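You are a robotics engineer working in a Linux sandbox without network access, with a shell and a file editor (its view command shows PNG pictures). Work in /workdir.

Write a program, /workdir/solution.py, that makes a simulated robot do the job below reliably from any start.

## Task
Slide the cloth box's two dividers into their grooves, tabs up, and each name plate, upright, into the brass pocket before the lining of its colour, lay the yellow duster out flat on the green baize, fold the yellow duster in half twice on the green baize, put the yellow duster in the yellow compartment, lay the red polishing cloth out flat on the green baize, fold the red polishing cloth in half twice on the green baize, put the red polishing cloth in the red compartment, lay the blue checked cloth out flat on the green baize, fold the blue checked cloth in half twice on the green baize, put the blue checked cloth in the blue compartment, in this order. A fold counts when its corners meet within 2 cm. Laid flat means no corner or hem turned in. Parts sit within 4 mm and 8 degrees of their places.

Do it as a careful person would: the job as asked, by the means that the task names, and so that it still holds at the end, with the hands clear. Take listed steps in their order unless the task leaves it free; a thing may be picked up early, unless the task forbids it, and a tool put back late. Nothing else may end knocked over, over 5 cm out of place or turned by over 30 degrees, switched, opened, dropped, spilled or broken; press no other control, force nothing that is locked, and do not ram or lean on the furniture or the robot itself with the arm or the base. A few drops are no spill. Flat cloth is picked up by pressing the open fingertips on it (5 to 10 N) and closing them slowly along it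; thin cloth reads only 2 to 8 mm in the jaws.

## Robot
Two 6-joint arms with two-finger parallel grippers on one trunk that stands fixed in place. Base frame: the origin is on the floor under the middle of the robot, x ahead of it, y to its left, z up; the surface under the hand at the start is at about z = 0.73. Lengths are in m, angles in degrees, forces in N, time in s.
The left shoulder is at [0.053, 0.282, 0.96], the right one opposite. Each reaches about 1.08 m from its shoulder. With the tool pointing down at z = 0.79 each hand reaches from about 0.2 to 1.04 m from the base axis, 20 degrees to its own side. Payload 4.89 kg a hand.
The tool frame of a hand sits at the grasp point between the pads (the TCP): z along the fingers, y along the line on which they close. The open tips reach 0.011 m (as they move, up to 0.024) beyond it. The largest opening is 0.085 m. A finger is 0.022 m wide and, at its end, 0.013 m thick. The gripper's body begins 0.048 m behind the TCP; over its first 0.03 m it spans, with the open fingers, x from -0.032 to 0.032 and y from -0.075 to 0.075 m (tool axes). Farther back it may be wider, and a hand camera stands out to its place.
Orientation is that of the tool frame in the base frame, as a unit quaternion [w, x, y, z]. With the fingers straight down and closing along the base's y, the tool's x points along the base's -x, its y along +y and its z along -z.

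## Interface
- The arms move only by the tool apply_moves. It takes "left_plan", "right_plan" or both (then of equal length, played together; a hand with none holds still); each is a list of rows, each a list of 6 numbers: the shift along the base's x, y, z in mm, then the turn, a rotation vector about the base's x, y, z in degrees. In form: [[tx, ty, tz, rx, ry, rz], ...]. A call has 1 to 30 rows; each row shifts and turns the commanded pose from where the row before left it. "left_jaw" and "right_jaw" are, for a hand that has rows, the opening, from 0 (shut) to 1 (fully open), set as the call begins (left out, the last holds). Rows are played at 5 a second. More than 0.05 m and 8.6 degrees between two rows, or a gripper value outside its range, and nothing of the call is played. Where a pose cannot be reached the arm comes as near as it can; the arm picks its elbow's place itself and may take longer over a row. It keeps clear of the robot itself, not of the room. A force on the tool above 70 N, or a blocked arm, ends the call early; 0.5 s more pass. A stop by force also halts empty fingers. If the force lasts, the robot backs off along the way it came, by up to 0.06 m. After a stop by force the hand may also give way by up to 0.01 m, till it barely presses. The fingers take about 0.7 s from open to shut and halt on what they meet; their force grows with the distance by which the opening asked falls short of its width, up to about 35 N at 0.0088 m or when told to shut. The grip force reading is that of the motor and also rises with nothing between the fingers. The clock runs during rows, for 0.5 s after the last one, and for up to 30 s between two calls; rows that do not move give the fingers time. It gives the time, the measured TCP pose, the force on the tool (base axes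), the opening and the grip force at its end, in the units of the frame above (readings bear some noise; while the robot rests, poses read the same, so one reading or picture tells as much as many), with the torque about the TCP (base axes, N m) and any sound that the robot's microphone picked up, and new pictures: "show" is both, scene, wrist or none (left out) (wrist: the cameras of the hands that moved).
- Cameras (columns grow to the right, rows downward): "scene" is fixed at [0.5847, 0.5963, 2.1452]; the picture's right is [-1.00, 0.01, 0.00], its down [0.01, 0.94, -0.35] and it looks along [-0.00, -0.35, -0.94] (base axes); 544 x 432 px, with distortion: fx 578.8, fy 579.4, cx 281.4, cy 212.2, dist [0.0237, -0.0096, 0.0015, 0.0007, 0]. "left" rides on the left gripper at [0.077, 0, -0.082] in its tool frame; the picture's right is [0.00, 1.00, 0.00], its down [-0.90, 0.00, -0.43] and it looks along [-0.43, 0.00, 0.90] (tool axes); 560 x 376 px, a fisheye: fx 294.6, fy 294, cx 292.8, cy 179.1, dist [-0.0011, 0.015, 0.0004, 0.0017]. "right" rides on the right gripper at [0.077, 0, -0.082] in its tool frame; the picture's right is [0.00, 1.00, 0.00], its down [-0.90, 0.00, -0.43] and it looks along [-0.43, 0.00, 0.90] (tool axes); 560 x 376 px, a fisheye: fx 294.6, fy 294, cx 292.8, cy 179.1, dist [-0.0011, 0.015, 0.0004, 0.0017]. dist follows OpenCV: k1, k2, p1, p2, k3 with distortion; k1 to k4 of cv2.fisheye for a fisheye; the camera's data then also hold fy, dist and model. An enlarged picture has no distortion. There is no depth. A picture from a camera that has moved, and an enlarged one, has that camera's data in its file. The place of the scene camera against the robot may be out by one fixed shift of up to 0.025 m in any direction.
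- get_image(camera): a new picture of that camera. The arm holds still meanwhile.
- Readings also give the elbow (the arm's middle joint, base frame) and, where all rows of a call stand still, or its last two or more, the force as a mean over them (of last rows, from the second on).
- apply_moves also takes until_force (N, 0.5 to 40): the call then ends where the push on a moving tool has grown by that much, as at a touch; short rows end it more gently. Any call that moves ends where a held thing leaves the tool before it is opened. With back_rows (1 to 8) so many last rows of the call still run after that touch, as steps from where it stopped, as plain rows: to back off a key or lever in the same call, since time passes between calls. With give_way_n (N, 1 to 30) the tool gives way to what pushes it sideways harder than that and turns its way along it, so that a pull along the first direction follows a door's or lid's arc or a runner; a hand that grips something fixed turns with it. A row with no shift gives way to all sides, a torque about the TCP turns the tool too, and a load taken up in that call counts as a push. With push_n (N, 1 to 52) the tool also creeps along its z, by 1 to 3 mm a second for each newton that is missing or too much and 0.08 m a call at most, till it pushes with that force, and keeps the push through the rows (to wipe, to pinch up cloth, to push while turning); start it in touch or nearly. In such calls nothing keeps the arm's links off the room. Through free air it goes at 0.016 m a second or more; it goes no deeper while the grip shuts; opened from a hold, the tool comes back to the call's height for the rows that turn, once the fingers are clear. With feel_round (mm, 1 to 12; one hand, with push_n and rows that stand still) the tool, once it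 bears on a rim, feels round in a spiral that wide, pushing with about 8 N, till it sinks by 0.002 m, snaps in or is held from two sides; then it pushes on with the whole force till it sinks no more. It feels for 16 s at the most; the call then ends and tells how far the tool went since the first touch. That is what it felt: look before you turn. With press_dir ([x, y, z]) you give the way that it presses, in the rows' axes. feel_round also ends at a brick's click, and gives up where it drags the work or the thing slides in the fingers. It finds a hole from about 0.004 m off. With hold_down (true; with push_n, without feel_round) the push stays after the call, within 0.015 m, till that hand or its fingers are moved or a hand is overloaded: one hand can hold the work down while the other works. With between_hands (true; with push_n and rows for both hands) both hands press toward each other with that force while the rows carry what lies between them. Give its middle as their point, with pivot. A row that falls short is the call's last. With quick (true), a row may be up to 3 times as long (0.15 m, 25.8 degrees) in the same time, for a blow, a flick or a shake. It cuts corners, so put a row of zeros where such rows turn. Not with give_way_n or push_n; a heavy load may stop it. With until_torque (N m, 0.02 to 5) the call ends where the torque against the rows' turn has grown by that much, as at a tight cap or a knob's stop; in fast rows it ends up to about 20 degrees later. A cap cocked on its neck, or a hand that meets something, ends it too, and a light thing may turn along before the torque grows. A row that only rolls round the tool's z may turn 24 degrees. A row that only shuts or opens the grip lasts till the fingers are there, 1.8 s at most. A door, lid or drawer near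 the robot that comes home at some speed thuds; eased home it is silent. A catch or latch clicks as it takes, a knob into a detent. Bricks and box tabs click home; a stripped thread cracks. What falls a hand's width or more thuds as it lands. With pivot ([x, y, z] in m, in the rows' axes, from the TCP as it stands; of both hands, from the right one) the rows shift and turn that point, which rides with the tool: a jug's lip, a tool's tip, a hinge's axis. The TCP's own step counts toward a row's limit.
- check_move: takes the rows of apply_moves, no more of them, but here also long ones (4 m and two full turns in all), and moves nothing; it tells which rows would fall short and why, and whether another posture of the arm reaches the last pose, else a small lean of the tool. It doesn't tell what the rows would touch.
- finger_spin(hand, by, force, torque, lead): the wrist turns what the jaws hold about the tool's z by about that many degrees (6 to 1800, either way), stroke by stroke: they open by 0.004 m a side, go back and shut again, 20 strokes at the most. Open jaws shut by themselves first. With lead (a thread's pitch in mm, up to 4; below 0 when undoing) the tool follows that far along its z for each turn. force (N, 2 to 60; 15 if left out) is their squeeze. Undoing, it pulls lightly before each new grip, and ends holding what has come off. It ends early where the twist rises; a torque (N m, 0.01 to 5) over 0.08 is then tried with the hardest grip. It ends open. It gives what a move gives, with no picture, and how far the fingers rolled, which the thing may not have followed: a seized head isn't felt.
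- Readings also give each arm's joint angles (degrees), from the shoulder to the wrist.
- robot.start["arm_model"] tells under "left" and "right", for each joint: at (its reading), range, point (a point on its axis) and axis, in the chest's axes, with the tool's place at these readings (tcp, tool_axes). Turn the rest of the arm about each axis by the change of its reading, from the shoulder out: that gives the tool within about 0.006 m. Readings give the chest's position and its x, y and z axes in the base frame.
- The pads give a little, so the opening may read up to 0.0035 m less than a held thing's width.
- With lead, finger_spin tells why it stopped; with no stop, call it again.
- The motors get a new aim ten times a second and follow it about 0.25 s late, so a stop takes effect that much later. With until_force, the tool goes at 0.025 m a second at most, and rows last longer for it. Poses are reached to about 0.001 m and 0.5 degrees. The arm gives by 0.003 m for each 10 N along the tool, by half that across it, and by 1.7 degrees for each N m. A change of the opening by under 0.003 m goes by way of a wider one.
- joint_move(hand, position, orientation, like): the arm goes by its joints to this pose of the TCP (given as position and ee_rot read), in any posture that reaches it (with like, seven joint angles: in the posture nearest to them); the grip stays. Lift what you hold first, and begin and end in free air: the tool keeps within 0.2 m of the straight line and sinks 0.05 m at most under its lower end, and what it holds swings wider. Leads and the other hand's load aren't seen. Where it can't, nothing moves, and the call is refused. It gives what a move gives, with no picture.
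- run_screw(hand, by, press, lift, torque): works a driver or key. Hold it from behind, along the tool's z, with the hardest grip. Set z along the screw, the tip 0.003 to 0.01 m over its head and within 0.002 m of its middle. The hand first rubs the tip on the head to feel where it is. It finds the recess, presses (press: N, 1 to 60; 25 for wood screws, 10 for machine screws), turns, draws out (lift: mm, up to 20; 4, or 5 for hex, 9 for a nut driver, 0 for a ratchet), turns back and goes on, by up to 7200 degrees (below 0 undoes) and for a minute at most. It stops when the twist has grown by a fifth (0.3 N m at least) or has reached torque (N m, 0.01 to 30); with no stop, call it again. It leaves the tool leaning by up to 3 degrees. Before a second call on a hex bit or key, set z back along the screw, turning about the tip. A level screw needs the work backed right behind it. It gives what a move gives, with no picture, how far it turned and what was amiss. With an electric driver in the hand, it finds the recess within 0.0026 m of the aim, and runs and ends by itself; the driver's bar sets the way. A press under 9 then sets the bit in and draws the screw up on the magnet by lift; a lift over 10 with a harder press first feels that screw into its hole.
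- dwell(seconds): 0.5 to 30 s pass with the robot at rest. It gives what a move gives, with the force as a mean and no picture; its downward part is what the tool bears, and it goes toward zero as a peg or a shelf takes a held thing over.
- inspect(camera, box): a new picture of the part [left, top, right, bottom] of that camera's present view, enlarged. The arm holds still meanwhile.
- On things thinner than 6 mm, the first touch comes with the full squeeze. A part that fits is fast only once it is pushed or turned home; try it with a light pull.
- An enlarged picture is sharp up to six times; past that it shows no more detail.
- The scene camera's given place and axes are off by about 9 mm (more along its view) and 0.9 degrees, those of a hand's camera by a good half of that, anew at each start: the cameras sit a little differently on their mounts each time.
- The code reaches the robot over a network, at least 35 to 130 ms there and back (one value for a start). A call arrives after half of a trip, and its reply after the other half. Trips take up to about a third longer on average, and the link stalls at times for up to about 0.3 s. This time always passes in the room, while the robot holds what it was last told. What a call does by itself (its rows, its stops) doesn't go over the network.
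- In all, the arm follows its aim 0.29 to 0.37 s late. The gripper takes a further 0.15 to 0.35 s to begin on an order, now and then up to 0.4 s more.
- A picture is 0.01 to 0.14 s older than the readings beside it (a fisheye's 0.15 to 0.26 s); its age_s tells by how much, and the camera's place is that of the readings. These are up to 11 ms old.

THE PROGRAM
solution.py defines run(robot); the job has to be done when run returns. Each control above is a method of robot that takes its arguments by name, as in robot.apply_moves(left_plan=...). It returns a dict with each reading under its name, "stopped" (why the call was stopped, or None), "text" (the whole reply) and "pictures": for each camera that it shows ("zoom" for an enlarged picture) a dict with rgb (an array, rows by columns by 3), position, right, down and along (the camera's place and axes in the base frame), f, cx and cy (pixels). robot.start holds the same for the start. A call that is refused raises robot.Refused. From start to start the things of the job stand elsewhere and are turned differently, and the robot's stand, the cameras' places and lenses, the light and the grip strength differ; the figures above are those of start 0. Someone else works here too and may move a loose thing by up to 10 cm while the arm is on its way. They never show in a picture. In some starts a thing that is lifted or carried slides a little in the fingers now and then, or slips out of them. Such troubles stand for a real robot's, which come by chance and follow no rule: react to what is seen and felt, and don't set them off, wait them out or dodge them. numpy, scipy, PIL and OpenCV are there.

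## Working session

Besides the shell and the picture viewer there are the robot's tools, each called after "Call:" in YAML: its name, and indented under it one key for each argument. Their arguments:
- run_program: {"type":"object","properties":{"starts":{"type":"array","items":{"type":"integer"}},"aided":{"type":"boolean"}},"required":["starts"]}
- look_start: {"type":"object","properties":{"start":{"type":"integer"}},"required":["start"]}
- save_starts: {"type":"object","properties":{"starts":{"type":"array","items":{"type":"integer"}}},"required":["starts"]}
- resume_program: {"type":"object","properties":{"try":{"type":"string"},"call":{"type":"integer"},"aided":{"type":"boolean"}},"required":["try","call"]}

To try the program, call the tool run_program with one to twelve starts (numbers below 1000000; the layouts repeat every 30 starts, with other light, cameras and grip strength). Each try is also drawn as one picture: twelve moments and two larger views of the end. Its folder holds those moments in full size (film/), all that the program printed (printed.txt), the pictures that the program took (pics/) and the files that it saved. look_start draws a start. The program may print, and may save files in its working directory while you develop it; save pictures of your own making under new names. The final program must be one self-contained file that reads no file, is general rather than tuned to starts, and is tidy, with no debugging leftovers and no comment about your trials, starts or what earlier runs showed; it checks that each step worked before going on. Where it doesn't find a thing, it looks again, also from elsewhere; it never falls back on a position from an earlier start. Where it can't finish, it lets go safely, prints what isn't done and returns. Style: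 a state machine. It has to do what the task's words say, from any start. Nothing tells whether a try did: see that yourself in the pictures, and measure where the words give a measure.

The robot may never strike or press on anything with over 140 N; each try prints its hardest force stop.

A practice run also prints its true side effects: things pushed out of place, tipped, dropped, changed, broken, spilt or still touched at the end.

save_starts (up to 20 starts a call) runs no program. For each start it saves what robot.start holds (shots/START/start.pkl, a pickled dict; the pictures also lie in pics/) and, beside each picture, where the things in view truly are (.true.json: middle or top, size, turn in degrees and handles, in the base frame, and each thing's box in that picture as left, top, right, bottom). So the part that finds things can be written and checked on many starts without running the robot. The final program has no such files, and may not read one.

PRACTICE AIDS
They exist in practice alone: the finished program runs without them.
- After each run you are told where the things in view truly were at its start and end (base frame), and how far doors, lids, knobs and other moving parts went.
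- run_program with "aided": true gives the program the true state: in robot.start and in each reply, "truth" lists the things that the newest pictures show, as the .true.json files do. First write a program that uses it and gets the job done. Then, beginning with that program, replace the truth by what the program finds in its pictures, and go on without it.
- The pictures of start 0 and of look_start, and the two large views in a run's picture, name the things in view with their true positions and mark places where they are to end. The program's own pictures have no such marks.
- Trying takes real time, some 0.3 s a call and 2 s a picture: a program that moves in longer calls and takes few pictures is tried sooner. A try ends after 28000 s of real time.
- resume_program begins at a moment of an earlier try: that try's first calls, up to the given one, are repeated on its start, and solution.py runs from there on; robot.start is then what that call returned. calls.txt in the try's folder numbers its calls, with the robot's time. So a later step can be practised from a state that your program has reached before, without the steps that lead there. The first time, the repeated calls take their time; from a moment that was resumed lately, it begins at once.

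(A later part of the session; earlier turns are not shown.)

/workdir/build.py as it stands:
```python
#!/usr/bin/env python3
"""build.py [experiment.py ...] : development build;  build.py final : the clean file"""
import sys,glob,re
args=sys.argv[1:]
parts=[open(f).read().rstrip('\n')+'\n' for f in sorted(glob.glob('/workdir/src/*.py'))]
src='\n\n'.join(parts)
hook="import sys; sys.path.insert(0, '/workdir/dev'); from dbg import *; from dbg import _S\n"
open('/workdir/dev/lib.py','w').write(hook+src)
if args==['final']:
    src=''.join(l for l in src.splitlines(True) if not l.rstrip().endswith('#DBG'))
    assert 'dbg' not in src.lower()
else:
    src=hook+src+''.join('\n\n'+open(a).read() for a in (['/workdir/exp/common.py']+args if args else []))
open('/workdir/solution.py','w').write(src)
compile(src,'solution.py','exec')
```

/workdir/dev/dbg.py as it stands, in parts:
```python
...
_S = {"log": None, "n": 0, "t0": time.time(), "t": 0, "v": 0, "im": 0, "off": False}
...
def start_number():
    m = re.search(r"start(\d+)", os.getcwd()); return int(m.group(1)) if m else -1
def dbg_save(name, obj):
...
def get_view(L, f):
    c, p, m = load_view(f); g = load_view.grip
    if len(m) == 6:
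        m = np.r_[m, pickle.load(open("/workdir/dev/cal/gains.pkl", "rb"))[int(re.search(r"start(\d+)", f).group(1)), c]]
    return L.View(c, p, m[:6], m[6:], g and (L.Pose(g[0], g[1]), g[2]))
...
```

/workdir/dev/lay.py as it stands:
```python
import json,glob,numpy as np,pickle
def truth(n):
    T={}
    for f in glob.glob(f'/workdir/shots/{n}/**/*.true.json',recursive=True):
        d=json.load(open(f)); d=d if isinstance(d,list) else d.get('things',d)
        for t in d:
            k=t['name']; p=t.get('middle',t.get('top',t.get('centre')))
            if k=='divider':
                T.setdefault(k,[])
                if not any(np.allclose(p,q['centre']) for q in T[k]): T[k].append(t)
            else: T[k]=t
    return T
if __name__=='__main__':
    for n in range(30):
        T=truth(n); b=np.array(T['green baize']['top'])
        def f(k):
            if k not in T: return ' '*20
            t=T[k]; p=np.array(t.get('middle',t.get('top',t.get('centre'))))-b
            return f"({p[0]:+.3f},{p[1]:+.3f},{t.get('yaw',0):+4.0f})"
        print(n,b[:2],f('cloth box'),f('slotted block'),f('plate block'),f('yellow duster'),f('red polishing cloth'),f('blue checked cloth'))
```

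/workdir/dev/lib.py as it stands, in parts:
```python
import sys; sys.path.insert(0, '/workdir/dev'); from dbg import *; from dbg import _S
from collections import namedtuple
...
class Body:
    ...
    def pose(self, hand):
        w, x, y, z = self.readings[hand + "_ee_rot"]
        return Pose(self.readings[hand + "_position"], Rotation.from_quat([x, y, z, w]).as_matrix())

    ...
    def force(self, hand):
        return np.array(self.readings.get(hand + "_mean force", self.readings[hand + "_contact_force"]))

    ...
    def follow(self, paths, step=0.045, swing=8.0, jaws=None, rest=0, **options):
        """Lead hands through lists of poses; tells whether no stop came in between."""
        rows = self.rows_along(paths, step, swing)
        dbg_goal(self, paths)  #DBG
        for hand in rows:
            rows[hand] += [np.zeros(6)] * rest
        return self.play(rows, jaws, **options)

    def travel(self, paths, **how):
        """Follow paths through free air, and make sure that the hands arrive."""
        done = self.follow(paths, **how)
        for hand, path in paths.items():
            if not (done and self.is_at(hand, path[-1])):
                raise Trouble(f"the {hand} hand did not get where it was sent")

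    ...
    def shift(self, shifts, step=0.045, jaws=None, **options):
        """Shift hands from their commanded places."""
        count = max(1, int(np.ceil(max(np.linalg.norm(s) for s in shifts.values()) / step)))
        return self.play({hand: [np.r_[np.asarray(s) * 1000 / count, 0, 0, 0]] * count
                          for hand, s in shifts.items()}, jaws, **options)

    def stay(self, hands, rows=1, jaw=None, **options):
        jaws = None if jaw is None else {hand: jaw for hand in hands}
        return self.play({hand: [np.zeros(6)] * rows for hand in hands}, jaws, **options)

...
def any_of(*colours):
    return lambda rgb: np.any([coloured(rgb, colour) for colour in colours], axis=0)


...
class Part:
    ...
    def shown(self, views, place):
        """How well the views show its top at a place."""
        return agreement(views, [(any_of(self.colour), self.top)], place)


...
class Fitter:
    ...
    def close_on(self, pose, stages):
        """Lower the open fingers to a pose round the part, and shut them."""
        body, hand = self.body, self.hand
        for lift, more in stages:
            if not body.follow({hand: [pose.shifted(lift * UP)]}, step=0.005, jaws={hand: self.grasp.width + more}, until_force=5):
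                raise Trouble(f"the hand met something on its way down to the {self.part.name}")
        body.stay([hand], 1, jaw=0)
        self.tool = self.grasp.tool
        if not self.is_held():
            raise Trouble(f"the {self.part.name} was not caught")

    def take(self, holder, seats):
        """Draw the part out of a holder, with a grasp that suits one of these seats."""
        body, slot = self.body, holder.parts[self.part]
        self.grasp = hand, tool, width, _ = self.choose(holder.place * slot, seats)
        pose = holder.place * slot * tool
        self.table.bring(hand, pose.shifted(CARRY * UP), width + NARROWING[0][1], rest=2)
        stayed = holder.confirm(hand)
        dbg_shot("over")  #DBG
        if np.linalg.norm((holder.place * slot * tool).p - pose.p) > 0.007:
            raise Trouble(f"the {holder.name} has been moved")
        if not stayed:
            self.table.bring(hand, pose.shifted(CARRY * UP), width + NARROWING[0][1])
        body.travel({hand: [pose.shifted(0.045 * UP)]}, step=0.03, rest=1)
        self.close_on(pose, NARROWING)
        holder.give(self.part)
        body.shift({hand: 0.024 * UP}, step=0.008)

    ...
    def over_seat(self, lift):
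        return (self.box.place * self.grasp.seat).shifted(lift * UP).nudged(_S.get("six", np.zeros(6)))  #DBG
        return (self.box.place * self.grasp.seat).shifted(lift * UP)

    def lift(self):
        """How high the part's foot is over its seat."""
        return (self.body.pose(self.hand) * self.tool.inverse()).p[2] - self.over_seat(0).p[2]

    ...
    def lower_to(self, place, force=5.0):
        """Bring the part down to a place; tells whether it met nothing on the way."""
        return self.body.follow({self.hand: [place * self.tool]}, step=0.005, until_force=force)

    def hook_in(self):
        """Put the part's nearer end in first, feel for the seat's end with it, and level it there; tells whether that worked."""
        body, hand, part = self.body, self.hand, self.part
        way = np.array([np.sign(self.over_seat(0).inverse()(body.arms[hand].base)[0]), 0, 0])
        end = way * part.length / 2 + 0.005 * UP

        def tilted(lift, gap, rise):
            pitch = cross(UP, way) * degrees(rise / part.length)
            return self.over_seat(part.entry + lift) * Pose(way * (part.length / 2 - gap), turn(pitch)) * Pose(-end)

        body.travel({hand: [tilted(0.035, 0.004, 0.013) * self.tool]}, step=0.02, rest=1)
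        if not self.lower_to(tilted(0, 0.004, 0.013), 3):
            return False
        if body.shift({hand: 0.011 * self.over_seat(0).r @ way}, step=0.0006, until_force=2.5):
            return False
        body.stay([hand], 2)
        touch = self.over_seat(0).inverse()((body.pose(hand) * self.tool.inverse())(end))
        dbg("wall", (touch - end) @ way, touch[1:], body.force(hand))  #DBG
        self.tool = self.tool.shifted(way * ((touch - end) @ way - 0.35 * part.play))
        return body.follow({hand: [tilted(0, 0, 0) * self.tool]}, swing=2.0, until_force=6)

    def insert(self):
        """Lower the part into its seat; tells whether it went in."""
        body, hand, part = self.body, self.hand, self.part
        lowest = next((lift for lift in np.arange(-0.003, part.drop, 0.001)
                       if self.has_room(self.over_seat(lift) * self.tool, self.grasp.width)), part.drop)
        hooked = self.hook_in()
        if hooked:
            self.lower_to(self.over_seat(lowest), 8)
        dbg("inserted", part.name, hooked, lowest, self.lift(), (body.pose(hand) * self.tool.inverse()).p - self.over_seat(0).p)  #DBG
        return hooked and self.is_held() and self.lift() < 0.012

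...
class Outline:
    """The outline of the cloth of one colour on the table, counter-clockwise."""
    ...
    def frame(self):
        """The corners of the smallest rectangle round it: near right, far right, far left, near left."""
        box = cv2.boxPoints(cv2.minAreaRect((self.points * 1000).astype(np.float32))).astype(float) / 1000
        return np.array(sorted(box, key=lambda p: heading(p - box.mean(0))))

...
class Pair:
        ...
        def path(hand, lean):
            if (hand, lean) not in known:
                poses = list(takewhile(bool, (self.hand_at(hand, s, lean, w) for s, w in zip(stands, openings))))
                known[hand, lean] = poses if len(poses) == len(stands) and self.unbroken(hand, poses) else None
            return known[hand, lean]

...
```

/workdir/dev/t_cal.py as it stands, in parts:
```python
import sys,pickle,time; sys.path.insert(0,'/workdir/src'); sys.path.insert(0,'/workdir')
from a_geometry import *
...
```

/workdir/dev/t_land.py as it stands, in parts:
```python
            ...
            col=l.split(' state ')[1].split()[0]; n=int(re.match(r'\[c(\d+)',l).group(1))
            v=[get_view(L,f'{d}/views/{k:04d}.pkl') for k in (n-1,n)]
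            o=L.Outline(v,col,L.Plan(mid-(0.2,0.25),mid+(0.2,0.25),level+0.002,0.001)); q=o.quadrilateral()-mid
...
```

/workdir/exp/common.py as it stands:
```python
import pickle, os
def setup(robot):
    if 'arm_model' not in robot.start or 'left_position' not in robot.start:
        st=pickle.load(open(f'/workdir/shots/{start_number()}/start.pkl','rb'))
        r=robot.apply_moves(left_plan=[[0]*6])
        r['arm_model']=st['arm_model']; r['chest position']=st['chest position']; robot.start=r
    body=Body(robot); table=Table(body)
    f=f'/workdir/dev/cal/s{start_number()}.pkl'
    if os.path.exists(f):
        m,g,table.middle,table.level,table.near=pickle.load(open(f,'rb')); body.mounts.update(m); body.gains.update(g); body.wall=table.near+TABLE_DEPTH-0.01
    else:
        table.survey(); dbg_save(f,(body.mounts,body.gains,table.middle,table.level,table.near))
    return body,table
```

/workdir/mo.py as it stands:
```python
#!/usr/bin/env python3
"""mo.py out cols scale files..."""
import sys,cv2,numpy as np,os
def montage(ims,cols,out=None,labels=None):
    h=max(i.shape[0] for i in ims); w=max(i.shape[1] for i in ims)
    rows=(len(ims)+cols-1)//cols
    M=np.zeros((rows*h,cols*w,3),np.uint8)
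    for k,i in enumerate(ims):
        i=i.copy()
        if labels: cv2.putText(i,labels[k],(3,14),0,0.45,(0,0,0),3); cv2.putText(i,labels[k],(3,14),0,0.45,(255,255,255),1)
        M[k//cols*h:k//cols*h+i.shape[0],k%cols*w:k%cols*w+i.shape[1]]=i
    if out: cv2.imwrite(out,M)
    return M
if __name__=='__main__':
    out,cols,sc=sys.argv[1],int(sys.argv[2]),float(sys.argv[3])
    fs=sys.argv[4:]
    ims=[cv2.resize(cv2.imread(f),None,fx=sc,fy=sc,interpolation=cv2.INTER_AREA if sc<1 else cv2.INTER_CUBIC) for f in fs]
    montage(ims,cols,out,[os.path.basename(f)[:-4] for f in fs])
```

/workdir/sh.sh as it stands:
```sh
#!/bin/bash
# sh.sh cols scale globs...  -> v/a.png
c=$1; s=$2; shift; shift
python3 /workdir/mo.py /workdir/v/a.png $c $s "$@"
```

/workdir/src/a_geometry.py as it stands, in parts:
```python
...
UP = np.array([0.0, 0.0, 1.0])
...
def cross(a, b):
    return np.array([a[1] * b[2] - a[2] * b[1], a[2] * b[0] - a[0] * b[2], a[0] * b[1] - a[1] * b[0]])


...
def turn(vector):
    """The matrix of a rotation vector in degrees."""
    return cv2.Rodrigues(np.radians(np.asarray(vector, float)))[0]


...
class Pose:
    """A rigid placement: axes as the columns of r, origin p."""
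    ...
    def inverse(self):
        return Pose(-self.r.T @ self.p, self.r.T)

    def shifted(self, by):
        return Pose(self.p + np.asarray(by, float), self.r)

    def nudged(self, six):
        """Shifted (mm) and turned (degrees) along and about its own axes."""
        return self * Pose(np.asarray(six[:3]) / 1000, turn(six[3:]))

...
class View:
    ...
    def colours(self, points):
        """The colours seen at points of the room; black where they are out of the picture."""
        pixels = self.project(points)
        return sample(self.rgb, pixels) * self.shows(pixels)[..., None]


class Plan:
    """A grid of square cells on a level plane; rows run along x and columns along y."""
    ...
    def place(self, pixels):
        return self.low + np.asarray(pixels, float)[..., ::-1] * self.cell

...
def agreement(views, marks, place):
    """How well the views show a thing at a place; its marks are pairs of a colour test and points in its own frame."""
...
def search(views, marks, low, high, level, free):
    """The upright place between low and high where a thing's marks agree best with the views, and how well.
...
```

View /workdir/v/a.png

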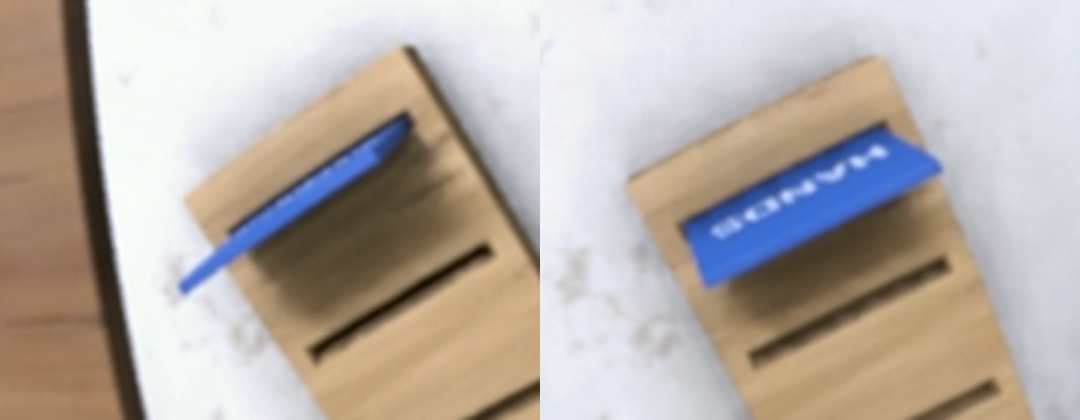

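```bash
cd /workdir && cat > /tmp/ed.py <<'E'
def sub(f,a,b):
    f='/workdir/src/'+[x for x in __import__('os').listdir('/workdir/src') if x.startswith(f) and x.endswith('.py')][0]
    s=open(f).read(); assert s.count(a)==1,(f,a,s.count(a)); open(f,'w').write(s.replace(a,b))
def cut(f,a,b,new):
    f='/workdir/src/'+[x for x in __import__('os').listdir('/workdir/src') if x.startswith(f) and x.endswith('.py')][0]
    s=open(f).read(); assert s.count(a)==1,(f,a,s.count(a)); i=s.index(a); j=s.index(b,i+1) if b else len(s); open(f,'w').write(s[:i]+new+s[j:])
E
cp /tmp/ed.py dev/ed.py; python3 - <<'E'
import sys; sys.path.insert(0,'/workdir/dev')
from ed import *
sub('d','''        """How well the views show its top at a place."""
        return agreement(views, [(any_of(self.colour), self.top)], place)''','''        """How well the views show its top at a place, where it may lean a little."""
        return max(agreement(views, [(any_of(self.colour), self.top)], place.nudged([0, 0, 0, lean, 0, 0]))
                   for lean in range(-6, 7, 2))''')
sub('d','''            if not body.follow({hand: [pose.shifted(lift * UP)]}, step=0.005, jaws={hand: self.grasp.width + more}, until_force=5):
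''','''            body.follow({hand: [pose.shifted(lift * UP)]}, step=0.005, jaws={hand: self.grasp.width + more}, until_force=5)
            if body.pose(hand).p[2] > pose.p[2] + lift + 0.005:
''')
sub('d','- pose.p) > 0.007:','- pose.p) > 0.012:')
cut('d','    def hook_in(self):','    def insert(self):','''    def hook_in(self):
        """Put the part's nearer end in first, feel for the seat's end with it, and level it there; tells whether that worked."""
        body, hand, part = self.body, self.hand, self.part
        way = np.array([np.sign(self.over_seat(0).inverse()(body.arms[hand].base)[0]), 0, 0])
        end = way * part.length / 2 + 0.005 * UP

        def tilted(lift, gap=0.004, rise=0.013, aside=0.0):
            pitch = cross(UP, way) * degrees(rise / part.length)
            return self.over_seat(part.entry + lift) * Pose(way * (part.length / 2 - gap) + [0, aside, 0], turn(pitch)) * Pose(-end)

        body.travel({hand: [tilted(0.03) * self.tool]}, step=0.02)
        for aside in (0.0, 0.0017, -0.0017):
            if all(self.lower_to(tilted(lift, aside=aside), 3) for lift in (0.013, 0.008, 0)[bool(aside):]):
                break
            dbg("missed", aside, self.lift())  #DBG
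        else:
            return False
        if body.shift({hand: 0.011 * self.over_seat(0).r @ way}, step=0.0006, until_force=2.5):
            return False
        body.stay([hand], 2)
        touch = self.over_seat(0).inverse()((body.pose(hand) * self.tool.inverse())(end))
        dbg("wall", (touch - end) @ way, touch[1:], body.force(hand))  #DBG
        self.tool = self.tool.shifted(way * ((touch - end) @ way - 0.35 * part.play) + [0, aside / 2, 0])
        return body.follow({hand: [tilted(0, 0, 0) * self.tool]}, swing=2.0, until_force=6)

''')
E
cat exp/cl.py | sed -n 60,123p; ls runs/022_start0/dbg | head -40
```

```text
        o=cloth.look()
        if flat(o,colour):
            dbg_outline(colour,o,[],'flat'); dbg('FLAT after',n); return o
        stand=None
        if o.area>0.021:
            for hold in holds(o,cloth.rng):
                stand=cloth.arrange(hold)
                if stand is not None: break
        try:
            if stand is None:
                dbg('hold one'); cloth.trail(cloth.catch(o))
            else:
                dbg_outline(colour,o,[hold.a,hold.b],hold.kind); dbg('hold',hold.kind,np.array(stand),'flip',None if hold.inward is None else bool(hold.inward@stand.front>0))
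                cloth.lay(hold,stand)
        except Trouble as e:
            dbg('trouble',e); recover(cloth)
    raise Trouble('not flat')
def clear_away(cloth):
    """put the cloth out of the way (experiments only)"""
    body,table=cloth.body,cloth.table
    for k in range(4):
        try: h=cloth.catch(cloth.look()); break
        except Trouble as e: dbg('trouble',e)
    c=table.at(0.26,0.1*SIDE[h]-0.06)
    body.travel({h:[body.stance(h,at(body.pose(h).p,table.level+0.33),body.arms[h].yaw(body.pose(h))),body.stance(h,at(c,table.level+0.33)),body.stance(h,at(c,table.level+0.11))]})
    body.stay([h],1,jaw=0.04); body.shift({h:0.08*UP})
def close(cloth,name):
    body,table=cloth.body,cloth.table; pair=cloth.pair
    body.shift({h:0.06*UP for h in HANDS}); pair.turns={h:0 for h in HANDS}; pair.leans=None
    body.hurry(pair.plan([Stand(*table.middle,0.13,90,0.2)],[WIDEST])[1],jaws={h:WIDEST for h in HANDS},rest=2); ims=[]
    plan=Plan(table.middle-(0.11,0.16),table.middle+(0.11,0.16),table.level+0.004,0.0006)
    a,b=[body.look(h).colours(plan.points) for h in HANDS]; n=a.shape[1]//2
    dbg_image(name,np.hstack([b[:,:n],a[:,n:]])[::-1,::-1])
BITE=0.032; GAP=0.012; W=BITE+GAP
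def carry(cloth,box,edge,inward,bite,land):
    body,table=cloth.body,cloth.table; w=bite+0.012; point=edge+inward*(bite-w/2)
    comp=box*Pose([{'yellow':0,'red':-0.176,'blue':0.176}[cloth.colour],0,0]); way=comp.r[:2,1]; g=comp.p[:2]
    marks=[(-0.075,0.22),(-0.075,0.125),(-0.035,0.098),(0.015,0.045),(0.036,0.016)]
    best=None
    for h in HANDS:
        for off in (90,-90):
            try:
                r=turn(at(-across(inward),0)*4)@body.stance(h,at(point,table.level+0.02),heading(inward)+off).r
                yaw=heading(-way)+off
                r2=body.stance(h,at(g+way*0.06,table.level+0.04),yaw).r
                path=[tips_at(at(g+way*a,table.level+z),r2,0) for a,z in marks]
                path=[p if body.reaches(h,p) else body.stance(h,p.p,yaw) for p in path]
            except Trouble: continue
            cost=3*np.linalg.norm(swing_and_twist(r)[0])+np.linalg.norm(swing_and_twist(r2)[0])+abs(body.arms[h].yaw(path[0])-body.arms[h].yaw(Pose(at(point,0.75),r)))/20+abs(wrap(yaw-body.outward(h,g)))/30
            if best is None or cost<best[0]: best=(cost,h,r,path)
    _,h,r,path=best; dbg('carry',h,swing_and_twist(path[-1].r))
    table.send({OTHER[h]:None}); table.send({h:tips_at(at(point,table.level+0.1),r,w)},jaws={h:w})
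    body.travel({h:[tips_at(at(point,table.level+z),r,w) for z in (0.025,0.001)]},step=0.025); body.press([h]); body.sweep({h:-inward},w,0)
    point=edge+inward*bite
    body.travel({h:[tips_at(at(point+inward*a,table.level+z),r,0) for a,z in ((0.02,0.05),(0.07,0.13),(0.08,0.22))]},step=0.03); dbg('carry grip',body.opening(h))
    try: dbg_image('pk_hang',cv2.resize(zoom_at(body,OTHER[h],body.pose(h).p-0.09*UP,0.11).rgb,(420,300),interpolation=cv2.INTER_AREA))
    except Exception as e: dbg('nozoom',e)
    body.travel({h:path[:1]},step=0.035,rest=1); body.travel({h:path[1:]},step=0.02)
    body.stay([h],1,jaw=0.018); body.shift({h:at(way*0.012,0.025)},step=0.012); body.shift({h:0.08*UP})
    table.send({h:body.viewpoint(h,comp.p,0.24,0,18)},jaws={h:WIDEST},rest=2)
    v=body.look(h); dbg('carried',truth_of(cloth.colour)); plan_image(v,table,'box',(),(0.11,0.11),comp.p)
def middle_of(o,u):
    mid=o.quadrilateral().mean(0); on=o.points[np.abs((o.points-mid)@across(u))<0.012]; d=(on-mid)@u
    return mid+u*np.median(d[d>0]),mid+u*np.median(d[d<0])
0004_001_heap.jpg
0020_002_yellow.jpg
0032_003_yellow.jpg
0044_004_yellow.jpg
0064_005_yellow.jpg
0084_006_strip.jpg
0093_007_held2.jpg
0108_008_packet.jpg
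0128_009_packet3.jpg
0128_010_yellow.jpg
0140_011_yellow.jpg
0152_012_yellow.jpg
0165_013_yellow.jpg
0185_014_yellow.jpg
0205_015_yellow.jpg
0225_016_strip.jpg
0234_017_held2.jpg
0249_018_packet.jpg
0269_019_packet3.jpg
```

```bash
cd /workdir && ls runs/022*/dbg/*strip.jpg | wc -l; ./sh.sh 3 0.9 $(ls runs/022*/dbg/*strip.jpg | head -15); cp v/a.png v/b.png; ./sh.sh 5 1 $(ls runs/022*/dbg/*packet.jpg | head -20)
```

```text
21
```

View /workdir/v/b.png

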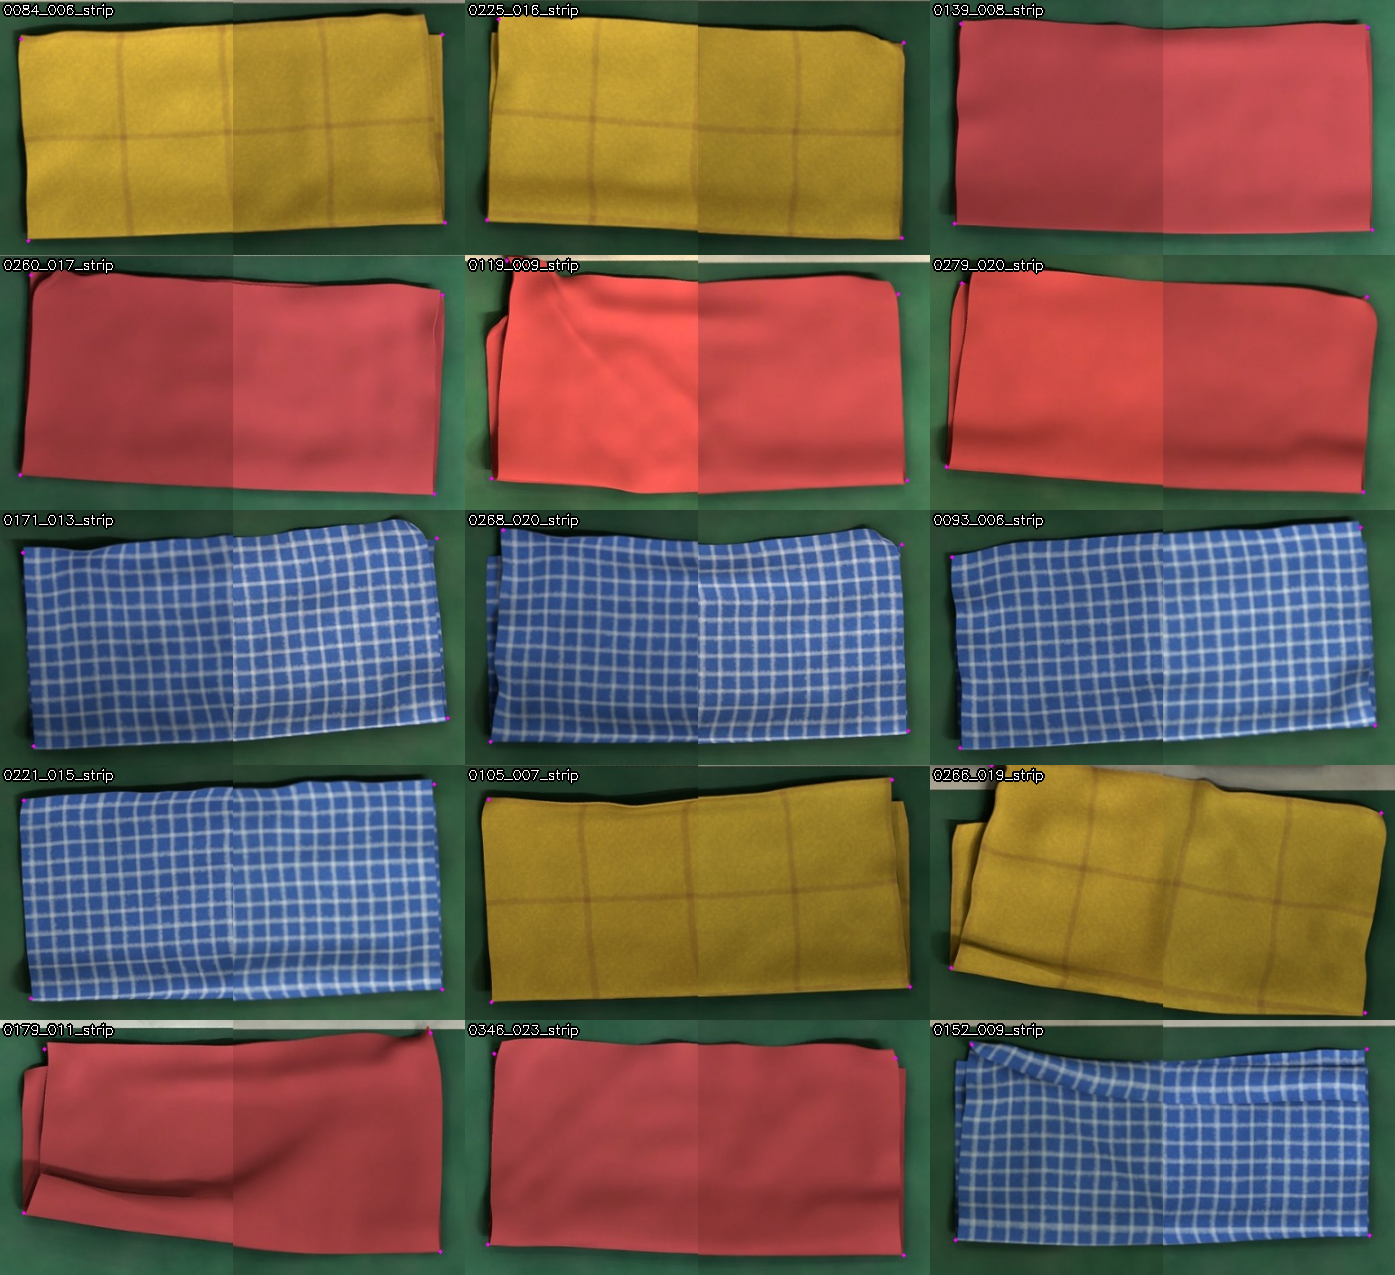

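View /workdir/v/a.png

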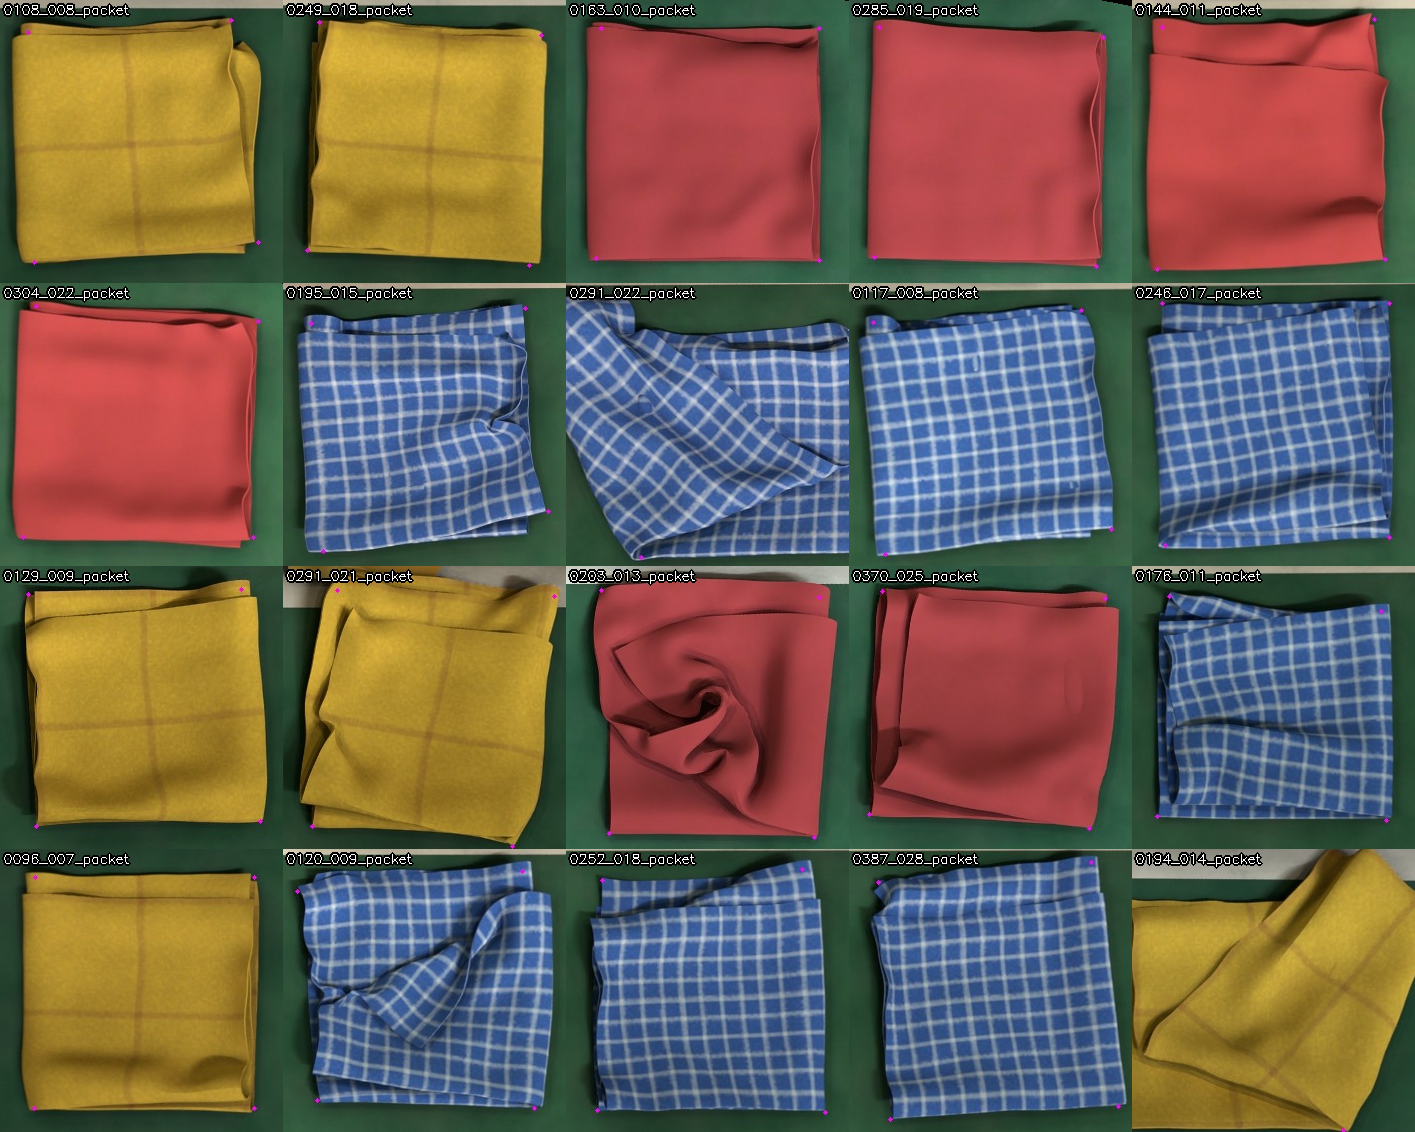

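```bash
cd /workdir && python3 - <<'E'
import re,glob,ast,numpy as np
B=[]
for f in sorted(glob.glob('runs/022_start*/log.txt')):
    out=[]
    for l in open(f):
        m=re.search(r'\] (state|strip|packet) (\w+) area ([\d.]+) sides \[([^\]]*)\] stray ([\d.]+) (\[.*?\]) (\[\[|None)',l)
        if m and m.group(1)=='state':
            a=float(m.group(3)); cs=ast.literal_eval(m.group(6))
            if a>0.066:
                out.append(f"{a*1e4:.0f}:"+','.join('-' if c is None else str(c[1]) for c in cs)); B+=[[c[1] if c else 30 for c in cs]]
            else: out.append(f"{a*1e4:.0f}")
        elif 'fold one' in l: out.append('FOLD')
        elif 'trouble' in l or 'FAILED' in l: out.append('!')
    print(f.split('/')[1],m and m.group(2),' '.join(out))
B=np.array(B)
for k in range(4): print(np.bincount(np.minimum(B[:,k],15)))
E
./sh.sh 6 0.55 $(ls runs/022_start7/dbg/*.jpg | grep -vE "heap|strip|packet|held" | head -24)
```

```text
022_start0 None 352 436 575 745:2,5,4,4 FOLD 187 183 237 476 725:4,7,5,3 746:8,4,3,4 FOLD
022_start1 None 287 504 740:2,5,2,3 710:2,3,3,2 712:3,4,0,3 742:3,2,4,1 FOLD 181 237 319 634 724:1,6,1,3 FOLD
022_start19 None 273 ! 274 290 317 307 695:0,2,8,5 732:3,2,8,3 FOLD 187 232 279 477 700:8,2,5,2 734:1,0,2,6 728:8,3,10,1 FOLD
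022_start2 None 251 317 356 ! 336 291 308 332 564 ! 543 721:1,2,4,0 740:4,1,3,1 FOLD 181 375 747:2,1,5,0 FOLD
022_start26 None 314 555 695:1,0,2,7 745:2,3,6,3 FOLD 190 217 483 738:2,3,8,2 732:2,3,3,4 FOLD
022_start3 None 276 423 ! 453 734:5,1,1,2 740:1,4,2,1 FOLD 188 169 147 169 168 150 324 731:3,4,4,1 FOLD
022_start4 None 289 250 418 697:0,4,0,4 702:4,2,2,1 704:3,1,8,0 712:2,4,3,1 716:2,1,0,3 730:3,3,7,1 FOLD 197 199 110 196 375 650 655 723:3,2,1,1 FOLD
022_start5 None 222 347 640 692:1,2,4,2 676:1,2,5,3 721:1,4,3,1 749:2,1,5,3 FOLD 169 252 379 ! 383 469 636 606 713:1,5,3,3 617 709:4,2,1,2 719:4,7,3,3 670:2,3,2,2 !
022_start6 None 274 651 741:2,4,3,2 FOLD 184 228 207 254 238 228 362 352 ! 345 363 414 708:1,2,1,2 !
022_start7 None 277 273 233 208 261 524 677:1,1,0,4 724:1,0,3,3 723:0,5,5,3 702:2,3,2,0 727:0,4,0,2 728:3,5,3,2 ! 707:0,2,2,2 710:7,5,2,1 701:0,2,4,1 702:3,1,2,2 727:0,6,5,0 699:4,3,0,0 720:1,3,4,1 730:0,2,5,1 699:1,5,3,0 684:0,3,3,2 699:2,10,2,0 714:10,5,1,1 !
022_start8 None 184 348 341 628 741:3,4,1,6 FOLD 195 196 354 713:4,4,3,1 744:3,3,3,2 FOLD 188 186 233 256 452 728:4,3,2,0 FOLD
022_start9 None 288 283 189 421 359 341 327 322 575 730:1,3,3,3 FOLD 224 478 726:1,3,4,3 FOLD
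[ 9 16 14 11  8  1  0  1  3  0  1]
[ 3  8 14 15 11  8  2  2  0  0  1]
[ 6  7 12 16  8  8  1  1  4  0  1]
[ 9 16 15 15  5  1  2  1]
```

View /workdir/v/a.png

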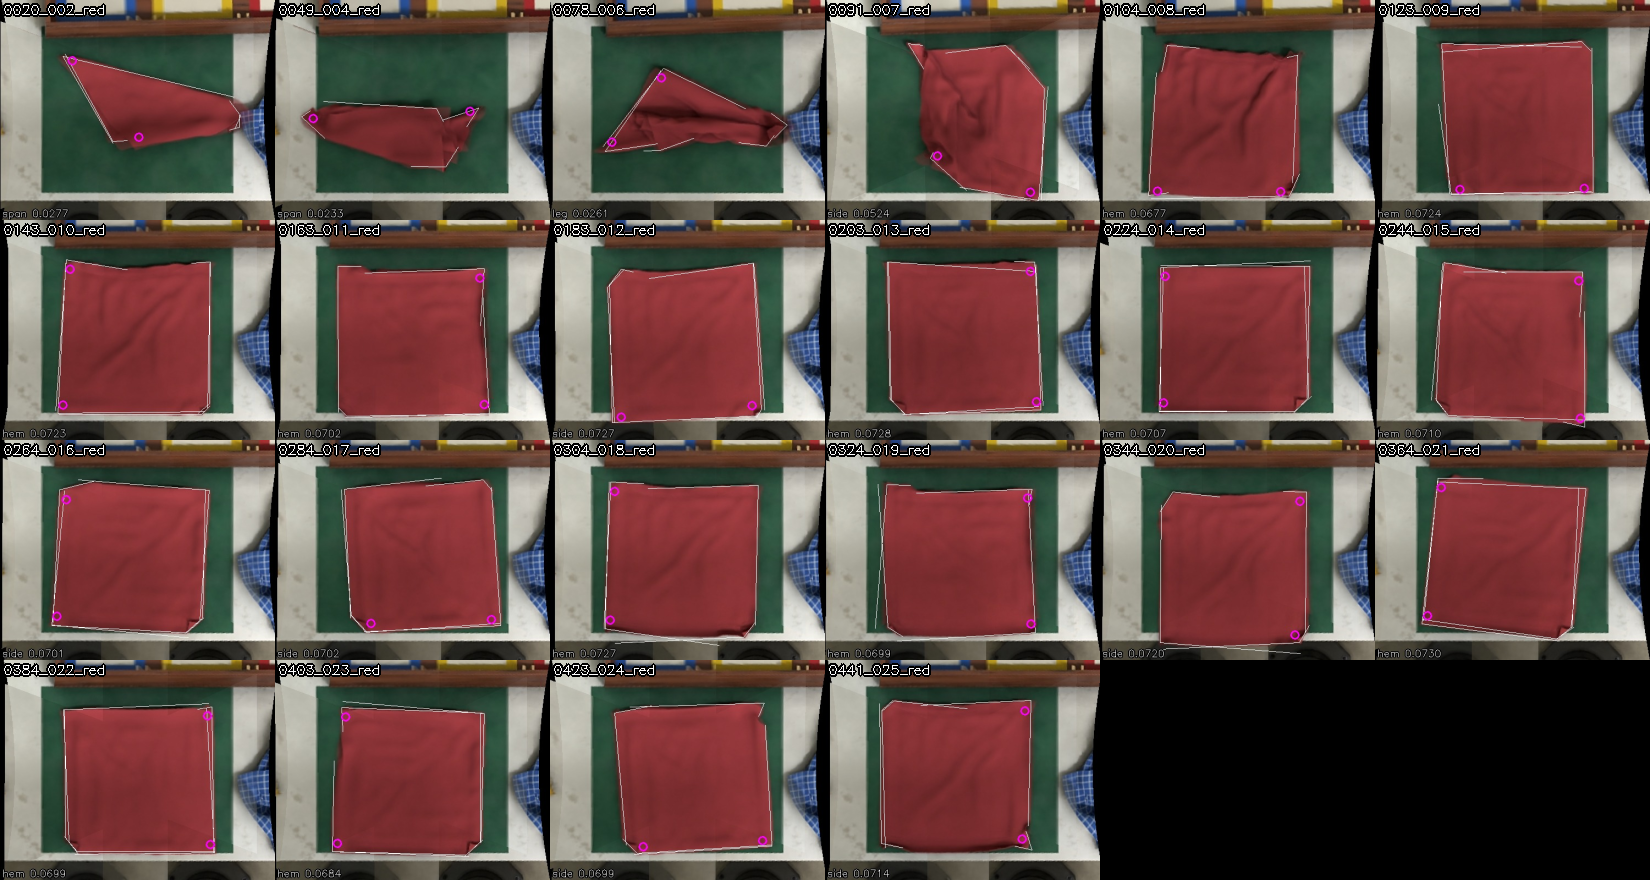

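```bash
cd /workdir && ls runs/*/dbg/*_box.jpg | cut -d/ -f2 | cut -c1-3 | uniq -c; ./sh.sh 5 0.8 $(ls runs/*/dbg/*_box.jpg | tail -15); cp v/a.png v/b.png;  ./sh.sh 2 1 runs/026_start4/dbg/*end.jpg runs/026_start28/dbg/*end.jpg
```

```text
      4 015
     14 018
      3 020
```

View /workdir/v/b.png

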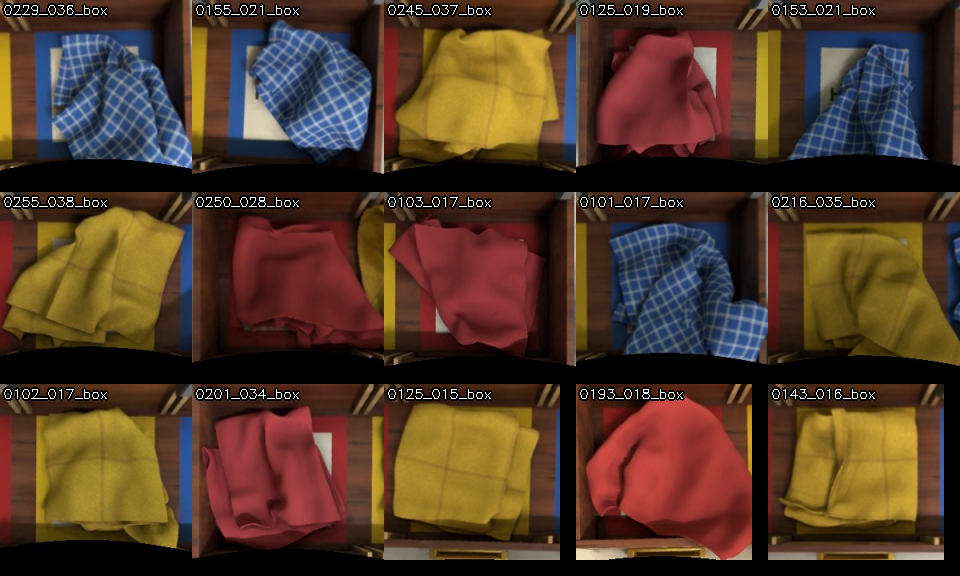

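View /workdir/v/a.png

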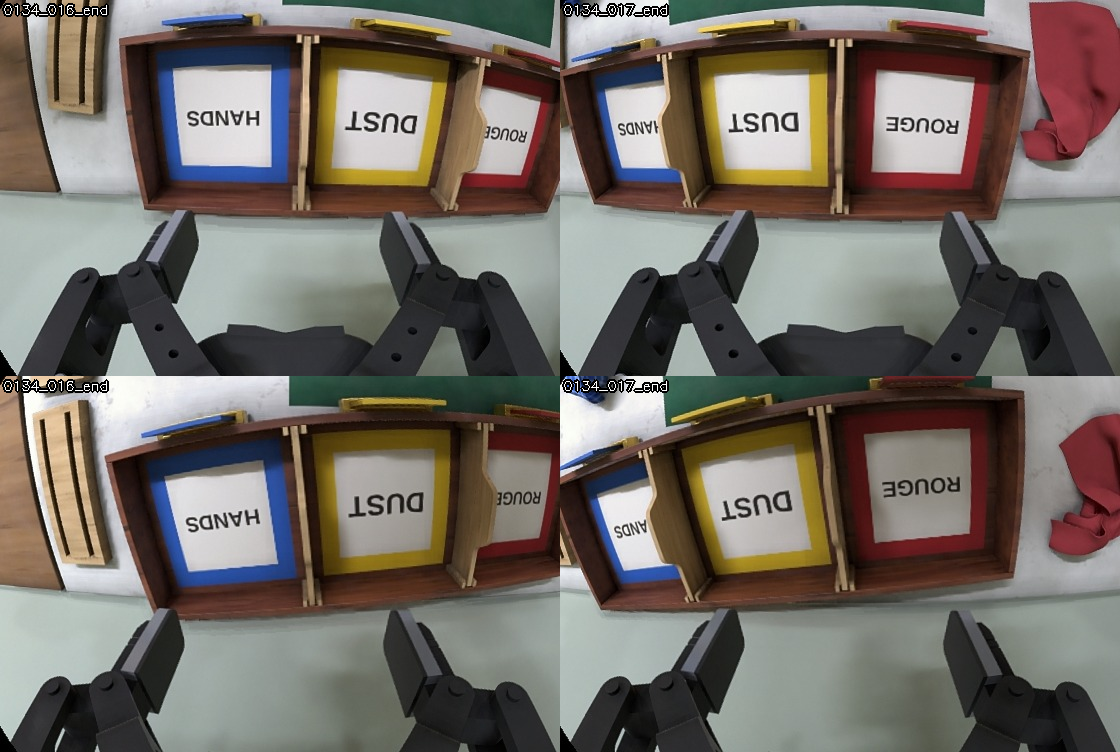

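```bash
cd /workdir && ls runs/02[01]*/dbg/* | grep -E "pk_|box" | head -40; ./sh.sh 4 1 $(ls runs/020*/dbg/* | grep -E "pk_hang|box|packet" | head -16); grep -h "carry\|carried" runs/020*/log.txt | cut -c1-400
```

```text
runs/020_start0/dbg/0118_014_pk_hang.jpg
runs/020_start0/dbg/0125_015_box.jpg
runs/020_start19/dbg/0186_017_pk_hang.jpg
runs/020_start19/dbg/0193_018_box.jpg
runs/020_start6/dbg/0136_015_pk_hang.jpg
runs/020_start6/dbg/0143_016_box.jpg
[c108 t162 r507] carry right (array([  4.4698, -11.1365,   0.    ]), 89.00000000000001)
[c117 t178 r539] carry grip 0.0064
[c125 t191 r576] carried {'centre': [0.889, -0.054, 0.746], 'corners': [[0.806, -0.106, 0.747], [0.934, -0.134, 0.741], [0.962, 0.001, 0.749], [0.835, 0.028, 0.746]], 'top_z': 0.767}
[c176 t268 r780] carry left (array([-10.1505, -25.0193,   0.    ]), -89.00000000000001)
[c185 t284 r814] carry grip 0.0022
[c193 t296 r852] carried {'centre': [0.925, 0.036, 0.752], 'corners': [[0.828, -0.025, 0.779], [0.903, -0.067, 0.748], [0.994, 0.057, 0.747], [0.885, 0.119, 0.753]], 'top_z': 0.793}
[c127 t188 r527] carry right (array([ 0., -0.,  0.]), 90.00000000000001)
[c135 t205 r606] carry grip 0.0062
[c143 t219 r658] carried {'centre': [0.789, -0.161, 0.747], 'corners': [[0.739, -0.08, 0.748], [0.729, -0.231, 0.745], [0.861, -0.218, 0.744], [0.856, -0.109, 0.739]], 'top_z': 0.776}
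```

View /workdir/v/a.png

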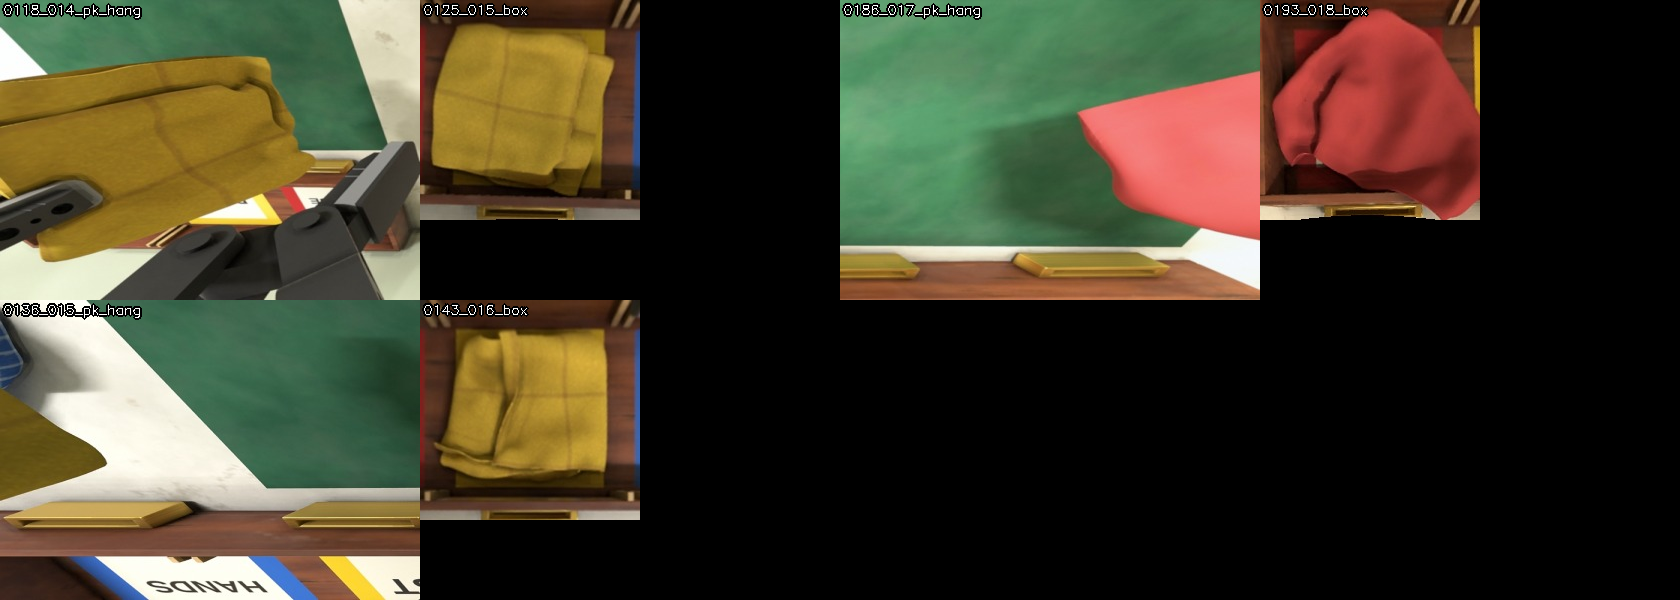

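```bash
cd /workdir && cat > dev/samples.py <<'E'
import sys; sys.path.insert(0,'/workdir/dev')
from dbg import *; import lib as L, cv2, glob, re, pickle, os
from lay import truth
_S['off']=True
def samples(kind):
    """(name, colour, views(zoom l, r), lookout views, middle, level)"""
    out=[]
    for f in sorted(glob.glob(f'/workdir/runs/022_start*/dbg/*_{kind}.jpg')):
        d=os.path.dirname(os.path.dirname(f)); n=int(os.path.basename(f)[:4]); s=int(re.search(r'start(\d+)',d).group(1))
        colour=('yellow','red','blue')[[0,1,2,3,4,5,6,7,8,9,19,26].index(s)%3]
        vs=[get_view(L,f'{d}/views/{k:04d}.pkl') for k in range(n-3,n+1)]
        out.append((f'{s}_{n}',colour,vs[2:],vs[:2],np.array(truth(s)['green baize']['top'][:2]),0.7302))
    return out
E
cat > /tmp/t1.py <<'E'
import sys; sys.path.insert(0,'/workdir/dev')
from samples import *
ims=[]
for name,colour,zs,vs,mid,level in samples('packet')[:20]:
    o=L.Outline(vs,colour,L.Plan(mid-(0.2,0.25),mid+(0.2,0.25),level+0.004,0.001))
    f=o.frame(); v=zs[int(f.mean(0)[1]<mid[1])]
    plan=L.Plan(f.mean(0)-0.085,f.mean(0)+0.085,level+0.005,0.0006)
    im=v.colours(plan.points); val=np.log(im.max(-1)+5).astype(np.float32)
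    K=lambda n:cv2.getStructuringElement(cv2.MORPH_ELLIPSE,(n,n))
    val=cv2.GaussianBlur(val,(0,0),0.7)
    if colour=='blue': val=cv2.morphologyEx(val,cv2.MORPH_OPEN,K(9))
    bh=cv2.morphologyEx(val,cv2.MORPH_BLACKHAT,K(7))
    g=np.clip(bh*1500,0,255).astype(np.uint8)
    ims.append(np.dstack([g]*3)[::-1,::-1])
cv2.imwrite('v/a.png',np.vstack([np.hstack(ims[k:k+5]) for k in range(0,20,5)]))
E
python3 build.py exp/e19.py; python3 /tmp/t1.py
```

```text
Traceback (most recent call last):
  File "/tmp/t1.py", line 2, in <module>
    from samples import *
  File "/workdir/dev/samples.py", line 4, in <module>
    _S['off']=True
    ^^
NameError: name '_S' is not defined
```

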